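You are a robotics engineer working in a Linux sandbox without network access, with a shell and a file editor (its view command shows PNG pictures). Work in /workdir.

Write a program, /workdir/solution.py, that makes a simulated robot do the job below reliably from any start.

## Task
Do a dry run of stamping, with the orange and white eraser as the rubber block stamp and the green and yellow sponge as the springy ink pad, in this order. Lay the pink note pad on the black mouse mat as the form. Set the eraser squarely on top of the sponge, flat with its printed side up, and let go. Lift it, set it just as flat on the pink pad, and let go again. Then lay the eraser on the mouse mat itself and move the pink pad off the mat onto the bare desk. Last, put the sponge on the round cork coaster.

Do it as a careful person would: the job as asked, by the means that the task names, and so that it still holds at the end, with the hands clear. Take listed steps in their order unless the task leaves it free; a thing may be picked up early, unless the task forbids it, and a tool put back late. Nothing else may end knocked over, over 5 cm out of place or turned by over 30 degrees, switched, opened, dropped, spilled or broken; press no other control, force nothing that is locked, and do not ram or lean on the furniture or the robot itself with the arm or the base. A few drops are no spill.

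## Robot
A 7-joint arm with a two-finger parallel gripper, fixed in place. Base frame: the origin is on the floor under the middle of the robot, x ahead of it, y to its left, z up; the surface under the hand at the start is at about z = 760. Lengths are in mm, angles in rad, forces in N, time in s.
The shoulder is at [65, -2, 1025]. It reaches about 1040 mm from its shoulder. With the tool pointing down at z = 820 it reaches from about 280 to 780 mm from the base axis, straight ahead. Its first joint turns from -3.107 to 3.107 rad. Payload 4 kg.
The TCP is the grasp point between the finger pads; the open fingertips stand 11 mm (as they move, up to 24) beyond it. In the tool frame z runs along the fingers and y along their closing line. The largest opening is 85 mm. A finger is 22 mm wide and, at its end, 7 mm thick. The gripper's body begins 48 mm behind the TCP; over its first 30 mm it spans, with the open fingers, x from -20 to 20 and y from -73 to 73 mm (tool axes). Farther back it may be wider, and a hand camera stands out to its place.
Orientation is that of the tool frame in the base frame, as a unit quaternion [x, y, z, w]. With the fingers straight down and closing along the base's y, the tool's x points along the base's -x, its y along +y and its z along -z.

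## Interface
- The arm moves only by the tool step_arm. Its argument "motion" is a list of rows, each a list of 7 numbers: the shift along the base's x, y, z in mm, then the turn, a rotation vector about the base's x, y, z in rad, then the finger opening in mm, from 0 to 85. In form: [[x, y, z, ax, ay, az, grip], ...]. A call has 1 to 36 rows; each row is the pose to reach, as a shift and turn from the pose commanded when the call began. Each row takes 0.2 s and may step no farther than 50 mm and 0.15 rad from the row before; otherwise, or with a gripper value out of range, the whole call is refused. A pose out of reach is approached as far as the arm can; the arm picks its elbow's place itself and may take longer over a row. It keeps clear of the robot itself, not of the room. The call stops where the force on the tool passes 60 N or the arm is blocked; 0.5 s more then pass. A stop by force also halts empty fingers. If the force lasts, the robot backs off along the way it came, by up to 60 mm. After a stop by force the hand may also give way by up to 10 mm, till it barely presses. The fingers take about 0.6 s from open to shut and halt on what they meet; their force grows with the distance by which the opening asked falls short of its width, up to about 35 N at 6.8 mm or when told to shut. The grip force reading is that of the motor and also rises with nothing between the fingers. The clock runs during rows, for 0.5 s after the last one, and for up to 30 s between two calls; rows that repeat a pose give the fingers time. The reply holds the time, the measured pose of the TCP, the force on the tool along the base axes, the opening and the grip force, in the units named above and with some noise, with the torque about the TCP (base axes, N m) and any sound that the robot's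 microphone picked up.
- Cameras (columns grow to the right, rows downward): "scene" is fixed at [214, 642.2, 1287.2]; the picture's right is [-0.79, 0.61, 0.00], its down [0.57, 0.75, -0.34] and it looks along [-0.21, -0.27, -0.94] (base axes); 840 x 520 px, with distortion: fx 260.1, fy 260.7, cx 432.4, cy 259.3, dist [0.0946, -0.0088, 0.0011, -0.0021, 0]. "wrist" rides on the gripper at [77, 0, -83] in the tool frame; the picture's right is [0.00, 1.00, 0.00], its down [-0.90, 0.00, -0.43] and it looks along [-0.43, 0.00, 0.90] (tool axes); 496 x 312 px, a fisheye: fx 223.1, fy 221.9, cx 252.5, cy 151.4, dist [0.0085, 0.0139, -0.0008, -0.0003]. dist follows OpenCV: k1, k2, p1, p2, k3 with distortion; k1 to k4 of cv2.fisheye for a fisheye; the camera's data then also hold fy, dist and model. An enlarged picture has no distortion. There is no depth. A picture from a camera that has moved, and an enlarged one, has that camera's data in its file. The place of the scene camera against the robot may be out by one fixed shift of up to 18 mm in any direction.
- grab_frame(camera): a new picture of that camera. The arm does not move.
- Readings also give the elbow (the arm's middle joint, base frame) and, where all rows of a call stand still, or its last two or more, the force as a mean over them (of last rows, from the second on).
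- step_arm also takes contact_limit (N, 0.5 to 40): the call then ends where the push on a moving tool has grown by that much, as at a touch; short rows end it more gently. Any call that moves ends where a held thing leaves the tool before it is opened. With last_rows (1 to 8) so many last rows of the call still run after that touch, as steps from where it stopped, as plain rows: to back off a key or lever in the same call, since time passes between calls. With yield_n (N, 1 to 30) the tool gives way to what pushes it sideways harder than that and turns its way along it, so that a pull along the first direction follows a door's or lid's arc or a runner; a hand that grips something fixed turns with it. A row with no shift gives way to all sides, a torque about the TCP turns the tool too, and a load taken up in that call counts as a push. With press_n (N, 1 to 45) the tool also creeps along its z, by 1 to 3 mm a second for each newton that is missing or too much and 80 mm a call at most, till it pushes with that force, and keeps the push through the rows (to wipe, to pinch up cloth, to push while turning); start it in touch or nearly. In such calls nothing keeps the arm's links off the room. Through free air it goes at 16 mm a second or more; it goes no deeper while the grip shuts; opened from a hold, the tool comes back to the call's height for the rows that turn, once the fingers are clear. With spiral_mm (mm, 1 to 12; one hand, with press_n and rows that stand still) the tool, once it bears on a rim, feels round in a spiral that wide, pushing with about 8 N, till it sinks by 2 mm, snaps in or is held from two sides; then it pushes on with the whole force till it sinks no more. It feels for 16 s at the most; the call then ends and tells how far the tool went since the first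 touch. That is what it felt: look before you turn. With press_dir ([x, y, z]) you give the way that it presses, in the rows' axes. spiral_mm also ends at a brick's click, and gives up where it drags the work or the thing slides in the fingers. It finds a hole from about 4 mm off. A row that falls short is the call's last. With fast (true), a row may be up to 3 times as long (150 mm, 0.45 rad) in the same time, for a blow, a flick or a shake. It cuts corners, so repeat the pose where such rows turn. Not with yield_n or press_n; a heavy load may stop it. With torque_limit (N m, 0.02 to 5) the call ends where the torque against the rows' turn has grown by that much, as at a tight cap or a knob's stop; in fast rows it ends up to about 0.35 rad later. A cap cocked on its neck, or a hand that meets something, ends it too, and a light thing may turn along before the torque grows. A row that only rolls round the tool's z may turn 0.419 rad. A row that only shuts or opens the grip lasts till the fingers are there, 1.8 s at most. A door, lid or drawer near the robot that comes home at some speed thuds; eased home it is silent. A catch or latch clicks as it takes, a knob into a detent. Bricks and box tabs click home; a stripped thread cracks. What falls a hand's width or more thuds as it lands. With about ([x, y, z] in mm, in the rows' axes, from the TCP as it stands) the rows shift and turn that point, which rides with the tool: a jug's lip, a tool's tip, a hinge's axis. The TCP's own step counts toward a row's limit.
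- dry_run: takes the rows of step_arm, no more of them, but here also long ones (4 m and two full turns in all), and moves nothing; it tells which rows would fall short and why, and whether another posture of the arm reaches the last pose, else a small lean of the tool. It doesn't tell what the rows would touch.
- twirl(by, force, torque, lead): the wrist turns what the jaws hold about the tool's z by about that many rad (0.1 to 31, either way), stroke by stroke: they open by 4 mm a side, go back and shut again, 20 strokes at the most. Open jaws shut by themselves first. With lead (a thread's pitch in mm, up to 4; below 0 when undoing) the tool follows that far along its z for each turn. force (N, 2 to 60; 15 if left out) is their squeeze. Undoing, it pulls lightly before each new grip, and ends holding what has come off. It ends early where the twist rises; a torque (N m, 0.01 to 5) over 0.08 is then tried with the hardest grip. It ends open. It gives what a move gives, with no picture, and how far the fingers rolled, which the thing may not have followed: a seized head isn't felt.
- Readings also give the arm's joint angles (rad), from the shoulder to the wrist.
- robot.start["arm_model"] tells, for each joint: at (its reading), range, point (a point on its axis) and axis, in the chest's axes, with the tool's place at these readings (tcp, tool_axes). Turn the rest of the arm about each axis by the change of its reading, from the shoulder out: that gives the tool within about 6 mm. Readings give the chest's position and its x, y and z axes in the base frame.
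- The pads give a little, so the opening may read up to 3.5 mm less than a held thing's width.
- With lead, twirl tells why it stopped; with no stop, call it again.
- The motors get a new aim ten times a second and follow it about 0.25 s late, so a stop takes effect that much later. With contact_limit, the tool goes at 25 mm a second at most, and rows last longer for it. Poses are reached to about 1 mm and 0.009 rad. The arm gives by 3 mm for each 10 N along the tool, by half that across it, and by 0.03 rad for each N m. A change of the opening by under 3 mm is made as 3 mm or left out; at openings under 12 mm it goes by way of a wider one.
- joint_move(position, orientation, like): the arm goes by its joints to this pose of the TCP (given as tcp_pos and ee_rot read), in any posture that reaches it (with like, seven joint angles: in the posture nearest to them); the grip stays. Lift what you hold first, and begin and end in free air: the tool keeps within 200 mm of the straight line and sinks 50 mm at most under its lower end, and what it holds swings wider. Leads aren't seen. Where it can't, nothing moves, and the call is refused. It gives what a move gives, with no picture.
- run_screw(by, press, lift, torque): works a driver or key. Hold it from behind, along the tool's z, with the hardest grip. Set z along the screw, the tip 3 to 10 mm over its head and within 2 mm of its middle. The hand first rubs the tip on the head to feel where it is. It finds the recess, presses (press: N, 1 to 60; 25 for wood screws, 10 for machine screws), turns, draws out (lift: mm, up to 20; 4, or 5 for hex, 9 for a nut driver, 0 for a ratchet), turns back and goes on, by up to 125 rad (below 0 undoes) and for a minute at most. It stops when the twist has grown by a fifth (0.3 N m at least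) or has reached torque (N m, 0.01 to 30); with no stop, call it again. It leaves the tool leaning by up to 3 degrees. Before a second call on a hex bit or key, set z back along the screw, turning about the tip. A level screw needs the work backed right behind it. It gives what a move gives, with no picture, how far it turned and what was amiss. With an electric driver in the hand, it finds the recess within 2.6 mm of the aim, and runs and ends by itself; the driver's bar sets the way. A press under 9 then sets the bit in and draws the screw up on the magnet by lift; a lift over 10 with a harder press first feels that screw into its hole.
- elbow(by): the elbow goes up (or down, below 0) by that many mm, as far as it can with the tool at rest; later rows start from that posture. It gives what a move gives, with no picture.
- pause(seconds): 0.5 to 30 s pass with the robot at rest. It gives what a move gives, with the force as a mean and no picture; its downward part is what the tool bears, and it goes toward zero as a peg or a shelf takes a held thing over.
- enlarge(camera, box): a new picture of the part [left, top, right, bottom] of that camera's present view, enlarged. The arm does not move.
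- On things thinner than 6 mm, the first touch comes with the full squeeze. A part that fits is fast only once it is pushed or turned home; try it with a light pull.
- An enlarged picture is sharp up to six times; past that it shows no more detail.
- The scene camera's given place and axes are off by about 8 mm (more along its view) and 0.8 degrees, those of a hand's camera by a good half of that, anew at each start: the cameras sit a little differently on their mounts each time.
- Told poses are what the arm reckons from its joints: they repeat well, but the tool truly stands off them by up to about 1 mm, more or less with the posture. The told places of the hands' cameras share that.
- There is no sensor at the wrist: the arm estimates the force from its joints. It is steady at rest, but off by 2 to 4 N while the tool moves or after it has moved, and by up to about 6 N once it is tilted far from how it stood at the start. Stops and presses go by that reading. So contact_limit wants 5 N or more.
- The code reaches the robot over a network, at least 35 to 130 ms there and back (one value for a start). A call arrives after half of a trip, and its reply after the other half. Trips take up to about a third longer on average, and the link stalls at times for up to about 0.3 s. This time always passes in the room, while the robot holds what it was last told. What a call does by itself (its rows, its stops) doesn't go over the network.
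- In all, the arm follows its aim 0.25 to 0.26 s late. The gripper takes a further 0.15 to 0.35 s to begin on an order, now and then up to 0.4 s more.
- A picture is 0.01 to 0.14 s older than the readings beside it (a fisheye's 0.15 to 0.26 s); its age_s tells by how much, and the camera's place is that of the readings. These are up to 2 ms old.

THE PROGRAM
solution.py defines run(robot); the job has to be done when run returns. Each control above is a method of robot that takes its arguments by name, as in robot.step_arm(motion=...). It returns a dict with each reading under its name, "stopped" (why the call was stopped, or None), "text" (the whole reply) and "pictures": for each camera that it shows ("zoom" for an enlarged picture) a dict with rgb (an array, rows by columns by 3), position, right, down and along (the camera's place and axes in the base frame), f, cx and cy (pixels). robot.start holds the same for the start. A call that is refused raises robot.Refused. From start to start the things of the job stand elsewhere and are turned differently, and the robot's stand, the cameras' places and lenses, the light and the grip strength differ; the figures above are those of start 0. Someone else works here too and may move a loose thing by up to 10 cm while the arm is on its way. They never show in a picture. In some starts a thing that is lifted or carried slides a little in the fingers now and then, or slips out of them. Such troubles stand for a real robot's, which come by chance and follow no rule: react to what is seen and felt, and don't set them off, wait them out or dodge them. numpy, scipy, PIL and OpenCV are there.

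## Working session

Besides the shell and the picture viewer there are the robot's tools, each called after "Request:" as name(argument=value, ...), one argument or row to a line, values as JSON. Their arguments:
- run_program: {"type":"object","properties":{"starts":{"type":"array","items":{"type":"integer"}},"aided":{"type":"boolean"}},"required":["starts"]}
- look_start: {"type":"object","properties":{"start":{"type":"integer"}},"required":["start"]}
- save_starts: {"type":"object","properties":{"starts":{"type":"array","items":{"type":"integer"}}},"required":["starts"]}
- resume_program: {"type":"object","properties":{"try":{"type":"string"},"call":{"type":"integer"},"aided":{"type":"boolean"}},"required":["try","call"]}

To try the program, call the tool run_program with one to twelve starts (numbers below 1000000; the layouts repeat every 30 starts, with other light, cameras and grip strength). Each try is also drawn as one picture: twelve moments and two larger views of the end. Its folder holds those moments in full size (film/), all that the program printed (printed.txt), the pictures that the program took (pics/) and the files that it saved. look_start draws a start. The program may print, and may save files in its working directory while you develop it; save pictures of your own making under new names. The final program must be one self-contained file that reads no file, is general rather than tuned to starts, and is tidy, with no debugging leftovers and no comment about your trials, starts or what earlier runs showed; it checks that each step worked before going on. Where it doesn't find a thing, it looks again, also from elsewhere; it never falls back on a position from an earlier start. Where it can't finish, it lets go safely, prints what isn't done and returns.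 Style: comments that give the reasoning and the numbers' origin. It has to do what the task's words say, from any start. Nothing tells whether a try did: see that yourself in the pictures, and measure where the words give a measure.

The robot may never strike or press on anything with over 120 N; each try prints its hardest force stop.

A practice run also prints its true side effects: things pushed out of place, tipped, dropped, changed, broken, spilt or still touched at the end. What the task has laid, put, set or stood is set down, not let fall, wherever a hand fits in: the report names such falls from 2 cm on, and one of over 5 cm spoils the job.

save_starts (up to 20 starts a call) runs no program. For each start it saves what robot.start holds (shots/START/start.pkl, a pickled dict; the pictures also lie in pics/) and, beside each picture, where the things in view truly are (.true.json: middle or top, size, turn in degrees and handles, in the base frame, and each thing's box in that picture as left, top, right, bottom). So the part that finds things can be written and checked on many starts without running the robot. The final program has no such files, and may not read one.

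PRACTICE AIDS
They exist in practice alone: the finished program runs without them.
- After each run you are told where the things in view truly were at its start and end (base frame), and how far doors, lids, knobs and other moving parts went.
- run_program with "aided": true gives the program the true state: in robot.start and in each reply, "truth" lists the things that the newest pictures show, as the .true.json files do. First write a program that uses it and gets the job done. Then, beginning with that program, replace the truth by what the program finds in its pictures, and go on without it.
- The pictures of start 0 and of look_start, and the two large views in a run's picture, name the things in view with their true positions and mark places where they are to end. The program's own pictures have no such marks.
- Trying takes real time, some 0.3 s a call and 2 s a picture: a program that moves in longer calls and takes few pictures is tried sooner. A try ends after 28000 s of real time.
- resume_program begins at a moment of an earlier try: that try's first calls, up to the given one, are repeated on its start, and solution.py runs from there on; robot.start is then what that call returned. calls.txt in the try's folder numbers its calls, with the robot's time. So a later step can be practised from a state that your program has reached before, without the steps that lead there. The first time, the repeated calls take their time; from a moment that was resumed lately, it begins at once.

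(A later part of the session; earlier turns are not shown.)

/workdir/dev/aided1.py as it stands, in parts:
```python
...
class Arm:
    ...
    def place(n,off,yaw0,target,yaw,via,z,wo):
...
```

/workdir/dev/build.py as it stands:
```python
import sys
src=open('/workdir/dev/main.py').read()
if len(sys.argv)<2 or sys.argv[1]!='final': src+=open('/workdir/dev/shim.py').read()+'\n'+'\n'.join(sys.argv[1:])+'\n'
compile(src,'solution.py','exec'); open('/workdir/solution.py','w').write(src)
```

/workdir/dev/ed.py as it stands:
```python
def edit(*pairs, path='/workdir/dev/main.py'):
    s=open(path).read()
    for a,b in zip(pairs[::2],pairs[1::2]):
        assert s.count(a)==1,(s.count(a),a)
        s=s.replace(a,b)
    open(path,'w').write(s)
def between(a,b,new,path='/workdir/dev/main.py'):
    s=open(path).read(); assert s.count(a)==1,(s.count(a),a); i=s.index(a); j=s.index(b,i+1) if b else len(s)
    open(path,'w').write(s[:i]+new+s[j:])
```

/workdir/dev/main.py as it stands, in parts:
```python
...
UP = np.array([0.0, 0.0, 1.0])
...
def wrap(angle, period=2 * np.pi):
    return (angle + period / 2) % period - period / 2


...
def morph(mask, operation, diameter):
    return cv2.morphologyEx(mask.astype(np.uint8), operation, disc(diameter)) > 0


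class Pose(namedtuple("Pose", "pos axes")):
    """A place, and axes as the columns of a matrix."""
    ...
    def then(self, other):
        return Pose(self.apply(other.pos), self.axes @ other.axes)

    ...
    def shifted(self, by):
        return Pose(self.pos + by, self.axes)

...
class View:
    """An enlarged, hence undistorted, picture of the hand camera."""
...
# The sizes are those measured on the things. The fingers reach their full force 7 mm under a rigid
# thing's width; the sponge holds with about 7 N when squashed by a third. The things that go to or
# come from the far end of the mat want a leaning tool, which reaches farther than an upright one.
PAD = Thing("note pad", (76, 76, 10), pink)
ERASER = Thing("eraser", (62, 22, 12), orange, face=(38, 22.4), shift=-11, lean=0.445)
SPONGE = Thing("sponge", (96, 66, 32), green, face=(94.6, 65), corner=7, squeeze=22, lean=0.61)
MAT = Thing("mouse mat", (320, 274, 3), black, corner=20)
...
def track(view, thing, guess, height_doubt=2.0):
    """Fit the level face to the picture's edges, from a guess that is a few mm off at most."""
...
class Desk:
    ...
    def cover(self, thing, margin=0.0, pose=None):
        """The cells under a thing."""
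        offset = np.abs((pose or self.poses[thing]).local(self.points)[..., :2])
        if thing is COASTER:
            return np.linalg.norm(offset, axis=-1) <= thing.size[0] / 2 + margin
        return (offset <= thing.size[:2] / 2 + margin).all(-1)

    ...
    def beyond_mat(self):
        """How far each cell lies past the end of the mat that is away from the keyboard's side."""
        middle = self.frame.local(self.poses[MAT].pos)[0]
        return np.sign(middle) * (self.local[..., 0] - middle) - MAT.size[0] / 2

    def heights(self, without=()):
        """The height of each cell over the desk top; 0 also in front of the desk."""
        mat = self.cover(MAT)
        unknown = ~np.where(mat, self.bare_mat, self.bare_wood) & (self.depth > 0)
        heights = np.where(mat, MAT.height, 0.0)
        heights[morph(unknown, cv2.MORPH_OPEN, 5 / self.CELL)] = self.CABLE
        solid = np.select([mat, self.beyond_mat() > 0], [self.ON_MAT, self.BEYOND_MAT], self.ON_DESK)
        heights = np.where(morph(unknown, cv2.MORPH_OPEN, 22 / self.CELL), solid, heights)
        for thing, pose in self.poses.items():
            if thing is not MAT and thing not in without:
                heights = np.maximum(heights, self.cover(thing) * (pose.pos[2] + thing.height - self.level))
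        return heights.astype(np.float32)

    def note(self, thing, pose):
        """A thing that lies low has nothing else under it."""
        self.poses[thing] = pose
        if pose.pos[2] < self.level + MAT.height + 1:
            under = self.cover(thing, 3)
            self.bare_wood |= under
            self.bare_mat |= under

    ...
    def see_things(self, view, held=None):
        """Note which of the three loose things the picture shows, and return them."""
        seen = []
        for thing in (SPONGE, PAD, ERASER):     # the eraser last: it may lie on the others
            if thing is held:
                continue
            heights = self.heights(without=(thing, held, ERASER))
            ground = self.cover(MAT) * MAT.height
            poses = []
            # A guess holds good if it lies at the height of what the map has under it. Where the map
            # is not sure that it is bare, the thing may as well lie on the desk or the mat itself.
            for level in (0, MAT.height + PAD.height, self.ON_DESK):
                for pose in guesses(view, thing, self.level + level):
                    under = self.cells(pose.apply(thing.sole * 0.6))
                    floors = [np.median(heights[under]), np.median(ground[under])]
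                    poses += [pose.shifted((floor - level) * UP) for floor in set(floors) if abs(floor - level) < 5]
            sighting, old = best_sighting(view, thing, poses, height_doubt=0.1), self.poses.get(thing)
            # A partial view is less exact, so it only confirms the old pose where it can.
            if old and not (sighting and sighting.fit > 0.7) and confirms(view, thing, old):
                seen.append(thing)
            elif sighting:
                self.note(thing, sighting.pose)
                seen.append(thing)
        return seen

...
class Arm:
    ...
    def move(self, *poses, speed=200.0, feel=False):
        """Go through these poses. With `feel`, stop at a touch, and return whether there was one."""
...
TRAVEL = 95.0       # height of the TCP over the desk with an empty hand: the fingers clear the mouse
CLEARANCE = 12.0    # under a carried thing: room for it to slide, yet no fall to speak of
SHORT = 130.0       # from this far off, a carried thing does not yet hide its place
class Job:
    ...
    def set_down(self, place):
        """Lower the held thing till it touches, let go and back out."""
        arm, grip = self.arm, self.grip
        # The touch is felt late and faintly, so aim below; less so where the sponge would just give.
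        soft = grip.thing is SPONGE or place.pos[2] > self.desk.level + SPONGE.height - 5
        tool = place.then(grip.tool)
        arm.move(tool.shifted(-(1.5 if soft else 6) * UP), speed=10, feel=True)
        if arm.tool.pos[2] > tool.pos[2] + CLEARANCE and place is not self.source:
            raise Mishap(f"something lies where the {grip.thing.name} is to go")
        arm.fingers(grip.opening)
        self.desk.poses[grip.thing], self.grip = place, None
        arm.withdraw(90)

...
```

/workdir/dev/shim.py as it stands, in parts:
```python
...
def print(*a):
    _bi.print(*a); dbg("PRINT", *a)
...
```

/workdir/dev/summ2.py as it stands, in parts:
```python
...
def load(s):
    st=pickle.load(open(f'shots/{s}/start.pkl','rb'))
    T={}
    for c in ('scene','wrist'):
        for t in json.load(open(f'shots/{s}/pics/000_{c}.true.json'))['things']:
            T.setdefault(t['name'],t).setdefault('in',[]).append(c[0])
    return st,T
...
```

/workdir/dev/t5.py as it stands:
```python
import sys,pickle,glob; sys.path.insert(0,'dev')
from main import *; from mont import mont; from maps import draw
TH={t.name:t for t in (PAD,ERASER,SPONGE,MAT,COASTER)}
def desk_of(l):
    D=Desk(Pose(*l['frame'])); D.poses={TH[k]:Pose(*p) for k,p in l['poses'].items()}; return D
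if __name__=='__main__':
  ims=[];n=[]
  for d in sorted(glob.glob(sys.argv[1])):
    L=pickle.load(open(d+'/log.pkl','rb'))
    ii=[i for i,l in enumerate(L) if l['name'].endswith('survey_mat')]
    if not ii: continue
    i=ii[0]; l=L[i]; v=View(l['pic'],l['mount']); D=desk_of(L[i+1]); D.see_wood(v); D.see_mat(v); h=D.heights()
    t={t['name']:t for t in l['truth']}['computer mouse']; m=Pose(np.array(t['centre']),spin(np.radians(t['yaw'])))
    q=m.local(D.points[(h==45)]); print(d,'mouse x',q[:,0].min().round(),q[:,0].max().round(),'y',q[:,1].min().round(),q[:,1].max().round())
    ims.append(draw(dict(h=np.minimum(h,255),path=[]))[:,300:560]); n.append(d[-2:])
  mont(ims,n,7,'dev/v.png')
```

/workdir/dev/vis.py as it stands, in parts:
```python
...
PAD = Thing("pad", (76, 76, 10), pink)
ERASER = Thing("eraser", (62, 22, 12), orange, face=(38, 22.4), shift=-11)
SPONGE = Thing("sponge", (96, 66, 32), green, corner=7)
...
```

View /workdir/dev/v.png

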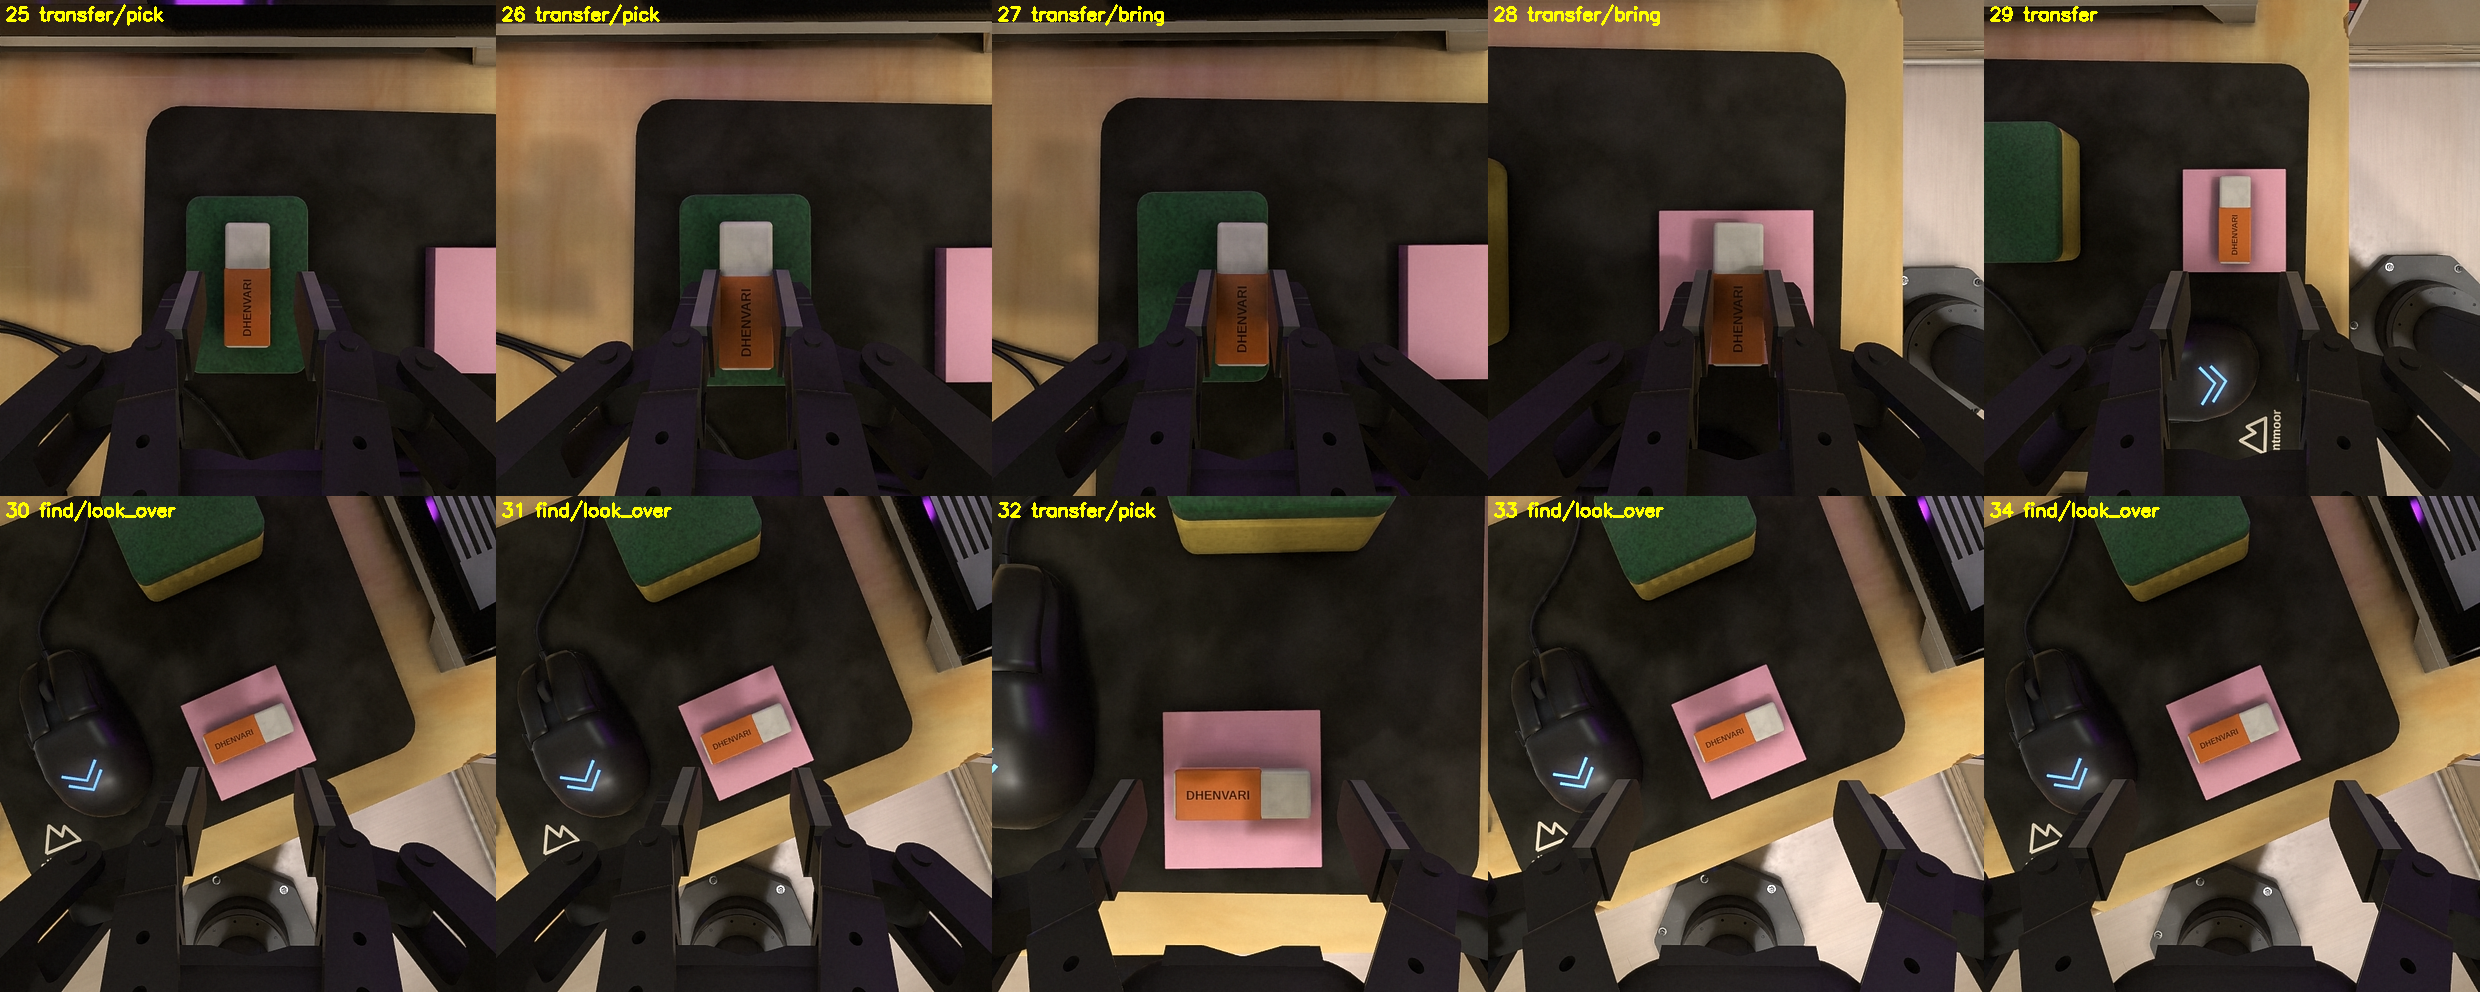

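```bash
cd /workdir && cat > dev/t7.py <<'EOF'
import sys,pickle,glob; sys.path.insert(0,'/workdir/dev')
from t5 import *
NM={"note pad":"sticky notes"}
for d in sorted(glob.glob(sys.argv[1])):
    L=pickle.load(open(d+'/log.pkl','rb'))
    for i,l in enumerate(L):
        if not l['held']: continue
        th=TH[l['held']]; v=View(l['pic'],l['mount']); hp=Pose(*l['held_pose'])
        t={t['name']:t for t in l['truth'] or []}.get(NM.get(th.name,th.name))
        s=track(v,th,hp,4); s=track(v,th,s.pose,4)
        f=lambda p: np.round(hp.axes.T@(p-hp.pos),1)
        print(d[-10:],i,th.name,'w',l['read']['grip_width'],'fit',f(s.pose.pos),f'{np.degrees(wrap(s.pose.yaw-hp.yaw)):.1f}',round(s.fit,2),s.seen.reshape(4,-1).sum(1),'true',t and f(np.array(t['centre'])-[0,0,th.height/2]),t and t.get('tilt'))
EOF
python3 dev/t7.py 'runs/00[79]*'
```

```text
007_start2 13 eraser w 62.4 fit [ 0.7 -1.7 -0.9] -0.5 0.95 [16 14 15 16] true [ 1.4 -0.9 -0.1] 1
007_start2 14 eraser w 62.1 fit [ 0.8 -1.8 -0.4] -0.9 0.94 [16 16 12 16] true [ 1.6 -1.4  0.1] 0
007_start2 15 eraser w 62.1 fit [ 0.8 -1.3  0.3] -0.9 0.95 [16 13 16 16] true [ 1.2 -1.2 -0.2] 1
007_start2 20 eraser w 62.1 fit [ 0.5  0.3 -1.8] 0.2 0.98 [16 15 16 16] true [ 0.9 -0.  -1.8] 1
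007_start2 21 eraser w 62.1 fit [ 0.5  0.4 -1.2] 0.4 0.98 [16 15 16 16] true [ 1.5  0.1 -0.6] 0
007_start2 22 eraser w 62.1 fit [ 0.7 -0.5 -2.1] -0.2 0.95 [16 15 14 16] true [ 1.   0.3 -1.3] 1
007_start2 27 eraser w 62.1 fit [ 0.4 -0.6 -2.3] -0.2 0.83 [16 16  5 16] true [ 0.9  0.1 -1.7] 0
007_start2 28 eraser w 62.1 fit [ 0.7 -0.1 -1.8] 0.1 0.8 [16 16  3 16] true [ 1.4 -0.1 -1.7] 0
007_start2 29 eraser w 62.1 fit [ 0.6 -0.1 -2. ] -0.1 0.81 [16 13  7 16] true [ 1.1  1.1 -1.6] 0
007_start2 34 eraser w 62.1 fit [ 0.6  0.8 -1.2] 0.2 0.92 [16 15 15 13] true [ 0.6  0.3 -1.5] 1
007_start2 35 eraser w 62.1 fit [ 0.7  1.1 -1. ] 0.2 0.89 [16 15 15 11] true [ 0.9  0.8 -0.5] 1
007_start2 36 eraser w 62.1 fit [ 1.   0.2 -1.8] -0.4 0.91 [16 14 12 16] true [ 1.3  0.8 -0.4] 1
007_start2 41 eraser w 62.1 fit [ 0.2  0.6 -0.9] 0.3 0.95 [16 16 16 13] true [ 0.5  0.5 -0.8] 0
007_start2 42 eraser w 62.1 fit [ 0.3  0.6 -0.8] 0.3 0.95 [16 16 16 13] true [ 1.2  0.4 -0.9] 0
007_start2 43 eraser w 62.1 fit [ 0.4  0.1 -1.4] -0.3 0.97 [16 16 14 16] true [ 0.5  1.2 -0.3] 0
007_start2 48 eraser w 62.1 fit [ 0.5 -0.  -2.3] 0.2 0.8 [16 16  3 16] true [ 1.4  0.4 -0.5] 1
007_start2 49 eraser w 62.1 fit [ 0.7 -0.2 -1.6] 0.2 0.78 [16 16  2 16] true [ 0.9  1.  -0.2] 1
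007_start2 50 eraser w 62.1 fit [ 0.7  0.  -2.2] 0.3 0.88 [16 13 11 16] true [1.3 1.2 0.3] 0
007_start9 13 eraser w 22.0 fit [-0.   0.1  0.7] -0.4 0.89 [15 12 16 14] true [-1.  -0.6  0.5] 1
007_start9 14 eraser w 22.0 fit [-0.   0.5  0.9] 0.0 0.98 [16 16 15 16] true [-1.2 -0.1  0.6] 1
007_start9 15 eraser w 22.0 fit [0.2 0.3 0.9] -0.1 1.0 [16 16 16 16] true [-1.1 -0.6  0.4] 1
007_start9 16 eraser w 22.0 fit [ 0.2 -0.5  1. ] -0.3 0.94 [16 16 13 15] true [-1.4  0.4  0.6] 0
007_start9 17 eraser w 22.0 fit [0.3 0.2 1. ] -0.1 0.84 [16  9 14 15] true [-0.6 -0.1  0.3] 1
007_start9 18 eraser w 22.0 fit [0.1 0.6 0.9] 0.1 1.0 [16 16 16 16] true [-0.8  0.1  0.4] 1
007_start9 22 eraser w 22.0 fit [ 0.4 -0.1  0.7] -1.0 0.89 [14 15 16 12] true [-1.5 -0.1  0.1] 0
007_start9 23 eraser w 22.0 fit [0.7 0.5 0.9] -0.5 1.0 [16 16 16 16] true [-0.9  0.5  0.5] 1
007_start9 24 eraser w 22.0 fit [0.4 0.5 0.8] -0.1 1.0 [16 16 16 16] true [-0.6  0.   0.2] 0
007_start9 28 eraser w 22.0 fit [-0.1  0.  -0.1] -0.9 0.92 [14 16 16 13] true [-2. -0. -0.] 0
007_start9 29 eraser w 22.0 fit [-0.5  0.   0.4] -0.1 1.0 [16 16 16 16] true [-1.7 -0.1 -0.1] 0
007_start9 30 eraser w 22.0 fit [-0.4  0.5  0.1] -0.2 1.0 [16 16 16 16] true [-2.2 -0.1 -0.5] 0
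007_start9 31 eraser w 22.0 fit [-0.8 -0.9  0.2] -0.3 0.95 [16 16 14 15] true [-1.7  0.2 -0.8] 0
007_start9 32 eraser w 22.0 fit [-0.4  0.5  0.4] -0.4 1.0 [16 16 16 16] true [-2.   0.3 -0.4] 0
007_start9 33 eraser w 22.0 fit [-0.5  0.4 -0.2] -0.1 0.95 [16 13 16 16] true [-1.4 -0.4 -0.1] 0
007_start9 40 eraser w 22.0 fit [-0.7  0.3 -0.1] -0.8 0.94 [15 16 16 13] true [-2.  -0.2 -0.3] 1
007_start9 41 eraser w 22.0 fit [-0.4  0.4  0.1] -0.2 1.0 [16 16 16 16] true [-2.1  0.  -0.4] 1
007_start9 42 eraser w 22.0 fit [-0.7  0.3 -0.3] -0.3 1.0 [16 16 16 16] true [-1.7 -0.1 -0.2] 0
007_start9 46 eraser w 22.0 fit [-0.2  0.3 -0.2] -0.2 0.94 [15 16 16 13] true [-1.1  0.3 -0.3] 1
007_start9 47 eraser w 22.0 fit [-0.   0.7 -0.5] -0.0 1.0 [16 16 16 16] true [-1.5  0.6 -0.7] 0
007_start9 48 eraser w 22.0 fit [-0.3  0.1  0. ] 0.1 1.0 [16 16 16 16] true [-1.9 -0.5 -0.9] 0
09_start17 11 note pad w 75.9 fit [ 0.3  0.6 -0.2] -0.3 0.83 [14 16  7 16] true [ 0.1  0.8 -1.2] 0
09_start17 14 eraser w 22.1 fit [-0.5  0.2 -1.1] -0.4 0.92 [16 16 14 13] true [-0.9 -0.6 -0.8] 1
09_start17 15 eraser w 22.1 fit [ 0.6  0.  -3. ] -1.2 0.88 [16 16 13 11] true [-0.8  0.1 -7.1] 6
09_start17 16 eraser w 22.1 fit [ 1.1  0.7 -2.4] -0.7 0.53 [ 0 16 12  6] true [-0.   0.3 -7.1] 9
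09_start17 19 eraser w 22.1 fit [-0.3  0.4 -1.7] -0.2 0.83 [15 16 15  7] true [-0.1 -0.5 -1. ] 0
09_start17 20 eraser w 22.1 fit [ 0.2  0.3 -2.1] -0.4 0.88 [16 16 16  8] true [ 0.6  0.1 -0.7] 1
09_start17 21 eraser w 22.1 fit [-0.4  0.9 -1.7] -0.3 0.95 [16 16 16 13] true [-0.3 -0.5 -0.8] 0
009_start2 11 note pad w 76.0 fit [ 0.4 -0.2  0.3] -0.4 1.0 [16 16 16 16] true [ 0.1  0.1 -0.3] 0
009_start2 14 eraser w 62.1 fit [-0.1 -0.8 -1.1] -0.2 0.88 [16 16  8 16] true [ 0.4  0.4 -1.7] 0
009_start2 15 eraser w 62.1 fit [-0.1 -0.4 -3.7] -0.2 0.98 [16 15 16 16] true [ 0.7  0.3 -4.5] 1
009_start2 16 eraser w 62.1 fit [-0.1 -1.  -4.8] -0.6 0.86 [16 16  7 16] true [ 0.9 -0.2 -5. ] 0
009_start2 21 eraser w 62.1 fit [-0.  -0.3  0.3] -0.4 0.83 [16 16  5 16] true [ 1.2 -0.5 -0.4] 0
009_start2 22 eraser w 62.1 fit [-0.1 -0.4 -0. ] -0.3 0.83 [16 16  5 16] true [ 1.2 -0.5 -0.4] 0
009_start2 23 eraser w 62.1 fit [0.3 0.6 0.4] -0.5 0.78 [16 16  2 16] true [ 1.   0.1 -0.7] 0
009_start2 26 eraser w 22.1 fit [-0.8 -0.1  0. ] 0.0 0.97 [16 16 14 16] true [-0.2 -1.2 -0.7] 0
009_start2 27 eraser w 22.1 fit [-0.3  0.2 -2.6] 0.0 0.94 [16 16 16 12] true [-0.3 -1.1 -7. ] 4
009_start2 28 eraser w 22.1 fit [-0.1  0.3 -2.5] 0.1 0.97 [16 16 15 15] true [-0.2 -0.7 -5.5] 4
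009_start9 11 note pad w 76.0 fit [ 1.4 -1.3  0.3] -0.1 1.0 [16 16 16 16] true [-0.  -2.2 -0.6] 1
009_start9 14 eraser w 22.0 fit [-0.3 -0.6  0. ] -0.7 0.98 [16 16 15 16] true [-1.6 -0.4  0.1] 0
009_start9 15 eraser w 22.0 fit [-0.1 -0.5  0.1] -0.4 0.95 [16 16 13 16] true [-2.   0.2  0.5] 0
009_start9 16 eraser w 22.0 fit [-0.3 -0.7  0.5] -0.5 0.98 [16 16 15 16] true [-1.9 -0.3 -0.3] 0
009_start9 19 eraser w 22.0 fit [-0.1 -0.6 -0.3] -0.4 0.98 [16 16 15 16] true [-1.9 -0.2 -0.4] 0
009_start9 20 eraser w 22.0 fit [-0.3 -0.5 -0. ] -0.0 0.98 [16 16 15 16] true [-1.3  0.  -0.4] 1
009_start9 21 eraser w 22.0 fit [-0.1 -0.8 -0.5] -1.1 0.94 [15 16 16 13] true [-1.2 -0.2 -0.8] 1
```

```bash
cd /workdir && cat > /tmp/e.py <<'EOF'
import sys; sys.path.insert(0,'/workdir/dev')
from ed import *
between('''        solid = np.select([mat''','''    def note(self''','''        solid = np.select([mat, self.beyond_mat() > 0], [self.ON_MAT, self.BEYOND_MAT], self.ON_DESK)
        heights = np.where(morph(unknown, cv2.MORPH_OPEN, 22 / self.CELL), solid, heights)
        return np.maximum(heights, self.known_heights(without)).astype(np.float32)

    def known_heights(self, without):
        """Those of the mat and the things of the job alone."""
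        return np.max([self.cover(thing) * (pose.pos[2] + thing.height - self.level)
                       for thing, pose in self.poses.items() if thing not in without], axis=0)

''')
edit('''        heights = np.where(mat, MAT.height, 0.0)
        heights[morph(unknown, cv2.MORPH_OPEN, 5 / self.CELL)] = self.CABLE
''','''        heights = self.CABLE * morph(unknown, cv2.MORPH_OPEN, 5 / self.CELL)
''','''            heights = self.heights(without=(thing, held, ERASER))
            ground = self.cover(MAT) * MAT.height
''','''            others = (thing, held, ERASER)
            heights, ground = self.heights(without=others), self.known_heights(without=others)
''','''            # is not sure that it is bare, the thing may as well lie on the desk or the mat itself.''','''            # is not sure that it is bare, the thing may as well lie on what is known to be there.''',
'''shift=-11, lean=0.445)''','''shift=-11)''',
'''The things that go to or
# come from the far end of the mat want a leaning tool, which reaches farther than an upright one.''','''Upright fingers hold a thin
# thing with the whole width of their tips; the coaster is so far off that the sponge's have to lean.''',
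'''        # The touch is felt late and faintly, so aim below; less so where the sponge would just give.
        soft = grip.thing is SPONGE or place.pos[2] > self.desk.level + SPONGE.height - 5
        tool = place.then(grip.tool)
        arm.move(tool.shifted(-(1.5 if soft else 6) * UP), speed=10, feel=True)
''','''        # The touch is felt late and faintly, so aim below. The sponge would just give, by 2.5 mm before
        # that is felt, and its spring would throw things about as the fingers open; so it is eased first.
        soft = grip.thing is SPONGE or place.pos[2] > self.desk.level + SPONGE.height - 5
        tool = place.then(grip.tool)
        if arm.move(tool.shifted(-(0.5 if soft else 6) * UP), speed=10, feel=True) and soft:
            arm.move(arm.tool.shifted(2 * UP))
''','CLEARANCE = 12.0    # under a carried thing: room for it to slide, yet no fall to speak of','CLEARANCE = 14.0    # under a carried thing: room for it to slide and tilt, yet no fall to speak of')
EOF
python3 /tmp/e.py && python3 dev/build.py
```

```text
(no output)
```

Request:
run_program(
  starts=[2,9,17],
  aided=true,
)

```text
start 2: the program ran to its end; ended at 262 s after 146 calls; force stops 0; side effects: none; picture: runs/010_start2/film.png
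truly, at the start (base frame, mm): sticky notes middle [385.0, 386.0, 765.0], turned -45.0 degrees; mouse mat middle [646.0, 304.0, 761.0], turned -46.0 degrees; eraser middle [209.0, 521.0, 766.0], turned -55.0 degrees; sponge middle [735.0, 311.0, 779.0]; plywood desk top [636.0, 495.0, 760.0], turned -45.0 degrees; coaster middle [169.0, 810.0, 763.0], turned -151.0 degrees; computer mouse middle [568.0, 329.0, 783.0], turned -45.0 degrees; right mouse button middle [600.0, 345.0, 789.0], slid to -0.0 (shut 0.0, open 1.0); left mouse button middle [577.0, 364.0, 789.0], slid to -0.0 (shut 0.0, open 1.0); number pad enter key middle [475.0, 401.0, 786.0], slid to -0.0 (shut 0.0, open 4.0); number pad dot key middle [455.0, 408.0, 785.0], slid to -0.0 (shut 0.0, open 4.0); number pad three key middle [468.0, 421.0, 786.0], slid to -0.0 (shut 0.0, open 4.0); number pad zero key middle [435.0, 428.0, 785.0], slid to -0.0 (shut 0.0, open 4.0); number pad plus key middle [502.0, 428.0, 788.0], slid to -0.0 (shut 0.0, open 4.0); number pad two key middle [455.0, 435.0, 786.0], slid to -0.0 (shut 0.0, open 4.0); number pad six key middle [482.0, 435.0, 787.0], slid to -0.0 (shut 0.0, open 4.0)
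truly, at the end (base frame, mm): sticky notes middle [392.0, 384.0, 765.0], turned -45.0 degrees; mouse mat middle [646.0, 304.0, 761.0], turned -46.0 degrees; eraser middle [631.0, 253.0, 769.0], turned -29.0 degrees; sponge middle [178.0, 810.0, 782.0]; plywood desk top [636.0, 495.0, 760.0], turned -45.0 degrees; coaster middle [169.0, 810.0, 763.0], turned -151.0 degrees; tick key middle [230.0, 735.0, 790.0], slid to -0.0 (shut 0.0, open 4.0); tab key middle [220.0, 718.0, 788.0], slid to -0.0 (shut 0.0, open 4.0); escape key middle [246.0, 753.0, 791.0], slid to -0.0 (shut 0.0, open 4.0); caps key middle [208.0, 703.0, 787.0], slid to -0.0 (shut 0.0, open 4.0); one key middle [243.0, 722.0, 790.0], slid to -0.0 (shut 0.0, open 4.0); shift key middle [198.0, 686.0, 786.0], slid to -0.0 (shut 0.0, open 4.0); q key middle [237.0, 702.0, 788.0], slid to -0.0 (shut 0.0, open 4.0); ctrl key middle [178.0, 679.0, 785.0], slid to -0.0 (shut 0.0, open 4.0); a key middle [227.0, 685.0, 787.0], slid to -0.0 (shut 0.0, open 4.0); function one key middle [274.0, 726.0, 791.0], slid to -0.0 (shut 0.0, open 4.0)
truly, parts that move: right mouse button slides from 0 (shut) to 1 (open) mm: -0 at the start, -0 to -0 on the way, -0 at the end; left mouse button slides from 0 (shut) to 1 (open) mm: -0 at the start, -0 to -0 on the way, -0 at the end; number pad enter key slides from 0 (shut) to 4 (open) mm: -0 at the start, -0 to -0 on the way, -0 at the end; number pad dot key slides from 0 (shut) to 4 (open) mm: -0 at the start, -0 to -0 on the way, -0 at the end; number pad three key slides from 0 (shut) to 4 (open) mm: -0 at the start, -0 to -0 on the way, -0 at the end; number pad zero key slides from 0 (shut) to 4 (open) mm: -0 at the start, -0 to -0 on the way, -0 at the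 end; number pad plus key slides from 0 (shut) to 4 (open) mm: -0 at the start, -0 to -0 on the way, -0 at the end; number pad two key slides from 0 (shut) to 4 (open) mm: -0 at the start, -0 to -0 on the way, -0 at the end
Mishap: the sponge does not lie as it should on the coaster
Mishap: the hand cannot bring the sponge to the coaster
Mishap: the hand cannot bring the sponge to the coaster
Mishap: the hand cannot bring the sponge to the coaster
Mishap: the hand cannot bring the sponge to the coaster
Mishap: the hand cannot bring the sponge to the coaster
Stopped: gave up after 6 attempts
Not done: sponge onto coaster

start 9: the program ran to its end; ended at 232 s after 141 calls; force stops 0; side effects: none; picture: runs/010_start9/film.png
truly, at the start (base frame, mm): sticky notes middle [291.0, 320.0, 765.0], turned -50.0 degrees; mouse mat middle [575.0, 233.0, 761.0], turned -46.0 degrees; eraser middle [207.0, 404.0, 766.0], turned 140.0 degrees; sponge middle [665.0, 241.0, 779.0]; plywood desk top [566.0, 424.0, 760.0], turned -45.0 degrees; coaster middle [60.0, 675.0, 763.0], turned -45.0 degrees; intake fan middle [831.0, -31.0, 865.0], turned to -0.0 degrees (shut 0.0, open 360.0); computer glass door middle [799.0, 190.0, 996.0], turned to 0.0 degrees (shut 0.0, open 48.0); computer mouse middle [498.0, 259.0, 783.0], turned -45.0 degrees; right mouse button middle [529.0, 274.0, 789.0], slid to -0.0 (shut 0.0, open 1.0); scroll wheel middle [518.0, 284.0, 786.0], turned to -0.0 degrees (shut 0.0, open 360.0); left mouse button middle [507.0, 294.0, 789.0], slid to -0.0 (shut 0.0, open 1.0); processor fan middle [921.0, 150.0, 1070.0], turned to 0.0 degrees (shut 0.0, open 360.0); dust filter tray middle [859.0, 125.0, 775.0], slid to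 0.0 (shut 0.0, open 190.0); desktop computer middle [897.0, 99.0, 982.0], turned -45.0 degrees; number pad enter key middle [405.0, 330.0, 786.0], slid to -0.0 (shut 0.0, open 4.0)
truly, at the end (base frame, mm): sticky notes middle [545.0, 149.0, 768.0], turned -44.0 degrees; mouse mat middle [576.0, 233.0, 761.0], turned -46.0 degrees; eraser middle [543.0, 150.0, 779.0], turned 45.0 degrees; sponge middle [665.0, 241.0, 779.0]; plywood desk top [566.0, 424.0, 760.0], turned -45.0 degrees; coaster middle [60.0, 675.0, 763.0], turned -45.0 degrees; right mouse button middle [529.0, 274.0, 789.0], slid to -0.0 (shut 0.0, open 1.0); computer mouse middle [498.0, 259.0, 783.0], turned -45.0 degrees; scroll wheel middle [518.0, 284.0, 786.0], turned to -0.0 degrees (shut 0.0, open 360.0); left mouse button middle [507.0, 294.0, 789.0], slid to -0.0 (shut 0.0, open 1.0); forward thumb button middle [481.0, 288.0, 784.0], slid to -0.0 (shut 0.0, open 1.0); number pad enter key middle [405.0, 330.0, 786.0], slid to -0.0 (shut 0.0, open 4.0); number pad plus key middle [431.0, 358.0, 788.0], slid to -0.0 (shut 0.0, open 4.0); number pad minus key middle [451.0, 378.0, 790.0], slid to -0.0 (shut 0.0, open 4.0); number pad dot key middle [384.0, 337.0, 785.0], slid to -0.0 (shut 0.0, open 4.0); number pad three key middle [398.0, 350.0, 786.0], slid to -0.0 (shut 0.0, open 4.0)
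truly, parts that move: intake fan turns from 0 (shut) to 360 (open) degrees: -0 at the start, -0 to -0 on the way, -0 at the end; computer glass door turns from 0 (shut) to 48 (open) degrees: 0 at the start, 0 to 0 on the way, 0 at the end; right mouse button slides from 0 (shut) to 1 (open) mm: -0 at the start, -0 to -0 on the way, -0 at the end; scroll wheel turns from 0 (shut) to 360 (open) degrees: -0 at the start, -0 to -0 on the way, -0 at the end; left mouse button slides from 0 (shut) to 1 (open) mm: -0 at the start, -0 to -0 on the way, -0 at the end; processor fan turns from 0 (shut) to 360 (open) degrees: 0 at the start, 0 to 0 on the way, 0 at the end; dust filter tray slides from 0 (shut) to 190 (open) mm: 0 at the start, 0 to 0 on the way, 0 at the end; number pad enter key slides from 0 (shut) to 4 (open) mm: -0 at the start, -0 to -0 on the way, -0 at the end
Mishap: the eraser does not sit in the fingers as it should
Mishap: the eraser does not sit in the fingers as it should
Mishap: the eraser is no longer where it was
Mishap: the eraser is no longer where it was
Mishap: the eraser is no longer where it was
Mishap: the eraser is no longer where it was
Mishap: the eraser is no longer where it was
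Stopped: gave up after 6 attempts
Not done: eraser onto mouse mat, note pad onto bare desk, sponge onto coaster

start 17: the program ran to its end; ended at 390 s after 214 calls; force stops 0; side effects: monitor was pushed out of place; picture: runs/010_start17/film.png
truly, at the start (base frame, mm): sticky notes middle [350.0, 350.0, 765.0], turned -45.0 degrees; mouse mat middle [611.0, 268.0, 761.0], turned -46.0 degrees; eraser middle [182.0, 502.0, 766.0], turned 79.0 degrees; sponge middle [700.0, 276.0, 779.0]; plywood desk top [601.0, 460.0, 760.0], turned -45.0 degrees; coaster middle [163.0, 784.0, 763.0], turned -45.0 degrees; computer mouse middle [533.0, 294.0, 783.0], turned -45.0 degrees; right mouse button middle [565.0, 309.0, 789.0], slid to -0.0 (shut 0.0, open 1.0); left mouse button middle [542.0, 329.0, 789.0], slid to -0.0 (shut 0.0, open 1.0); number pad enter key middle [440.0, 366.0, 786.0], slid to -0.0 (shut 0.0, open 4.0); number pad dot key middle [420.0, 372.0, 785.0], slid to -0.0 (shut 0.0, open 4.0); number pad three key middle [433.0, 386.0, 786.0], slid to -0.0 (shut 0.0, open 4.0); number pad zero key middle [399.0, 392.0, 785.0], slid to -0.0 (shut 0.0, open 4.0); number pad plus key middle [467.0, 393.0, 788.0], slid to -0.0 (shut 0.0, open 4.0); number pad two key middle [420.0, 399.0, 786.0], slid to -0.0 (shut 0.0, open 4.0); number pad six key middle [446.0, 399.0, 787.0], slid to -0.0 (shut 0.0, open 4.0)
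truly, at the end (base frame, mm): sticky notes middle [283.0, 418.0, 765.0], turned -45.0 degrees; mouse mat middle [611.0, 268.0, 761.0], turned -46.0 degrees; eraser middle [615.0, 229.0, 769.0], turned 150.0 degrees; sponge middle [815.0, 532.0, 791.0]; plywood desk top [601.0, 460.0, 760.0], turned -45.0 degrees; coaster middle [163.0, 785.0, 763.0], turned -45.0 degrees; monitor power button middle [807.0, 553.0, 941.0], slid to -0.0 (shut 0.0, open 2.0); monitor hub cable middle [858.0, 546.0, 848.0]; keyboard cord middle [705.0, 530.0, 799.0]; usb lead middle [795.0, 621.0, 843.0]; microphone cord middle [734.0, 519.0, 762.0]; clip microphone middle [717.0, 476.0, 769.0], turned -71.0 degrees; video cable middle [911.0, 562.0, 853.0]; mouse cord middle [894.0, 416.0, 791.0]; microphone jack plug middle [705.0, 692.0, 763.0], turned 42.0 degrees; lock key middle [504.0, 430.0, 791.0], slid to -0.0 (shut 0.0, open 4.0)
truly, parts that move: right mouse button slides from 0 (shut) to 1 (open) mm: -0 at the start, -0 to -0 on the way, -0 at the end; left mouse button slides from 0 (shut) to 1 (open) mm: -0 at the start, -0 to -0 on the way, -0 at the end; number pad enter key slides from 0 (shut) to 4 (open) mm: -0 at the start, -0 to -0 on the way, -0 at the end; number pad dot key slides from 0 (shut) to 4 (open) mm: -0 at the start, -0 to -0 on the way, -0 at the end; number pad three key slides from 0 (shut) to 4 (open) mm: -0 at the start, -0 to -0 on the way, -0 at the end; number pad zero key slides from 0 (shut) to 4 (open) mm: -0 at the start, -0 to -0 on the way, -0 at the end; number pad plus key slides from 0 (shut) to 4 (open) mm: -0 at the start, -0 to -0 on the way, -0 at the end; number pad two key slides from 0 (shut) to 4 (open) mm: -0 at the start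, -0 to -0 on the way, -0 at the end
Mishap: the eraser does not lie as it should on the sponge
Mishap: stopped in row 7: the held thing left the tool; the commanded pose is now the measured one
Mishap: the sponge does not lie as it should on the coaster
Mishap: the sponge does not lie as it should on the coaster
Mishap: the sponge is no longer where it was
Mishap: something is in the way above the sponge
Mishap: something is in the way above the sponge
Mishap: something is in the way above the sponge
Stopped: gave up after 6 attempts
Not done: sponge onto coaster
```

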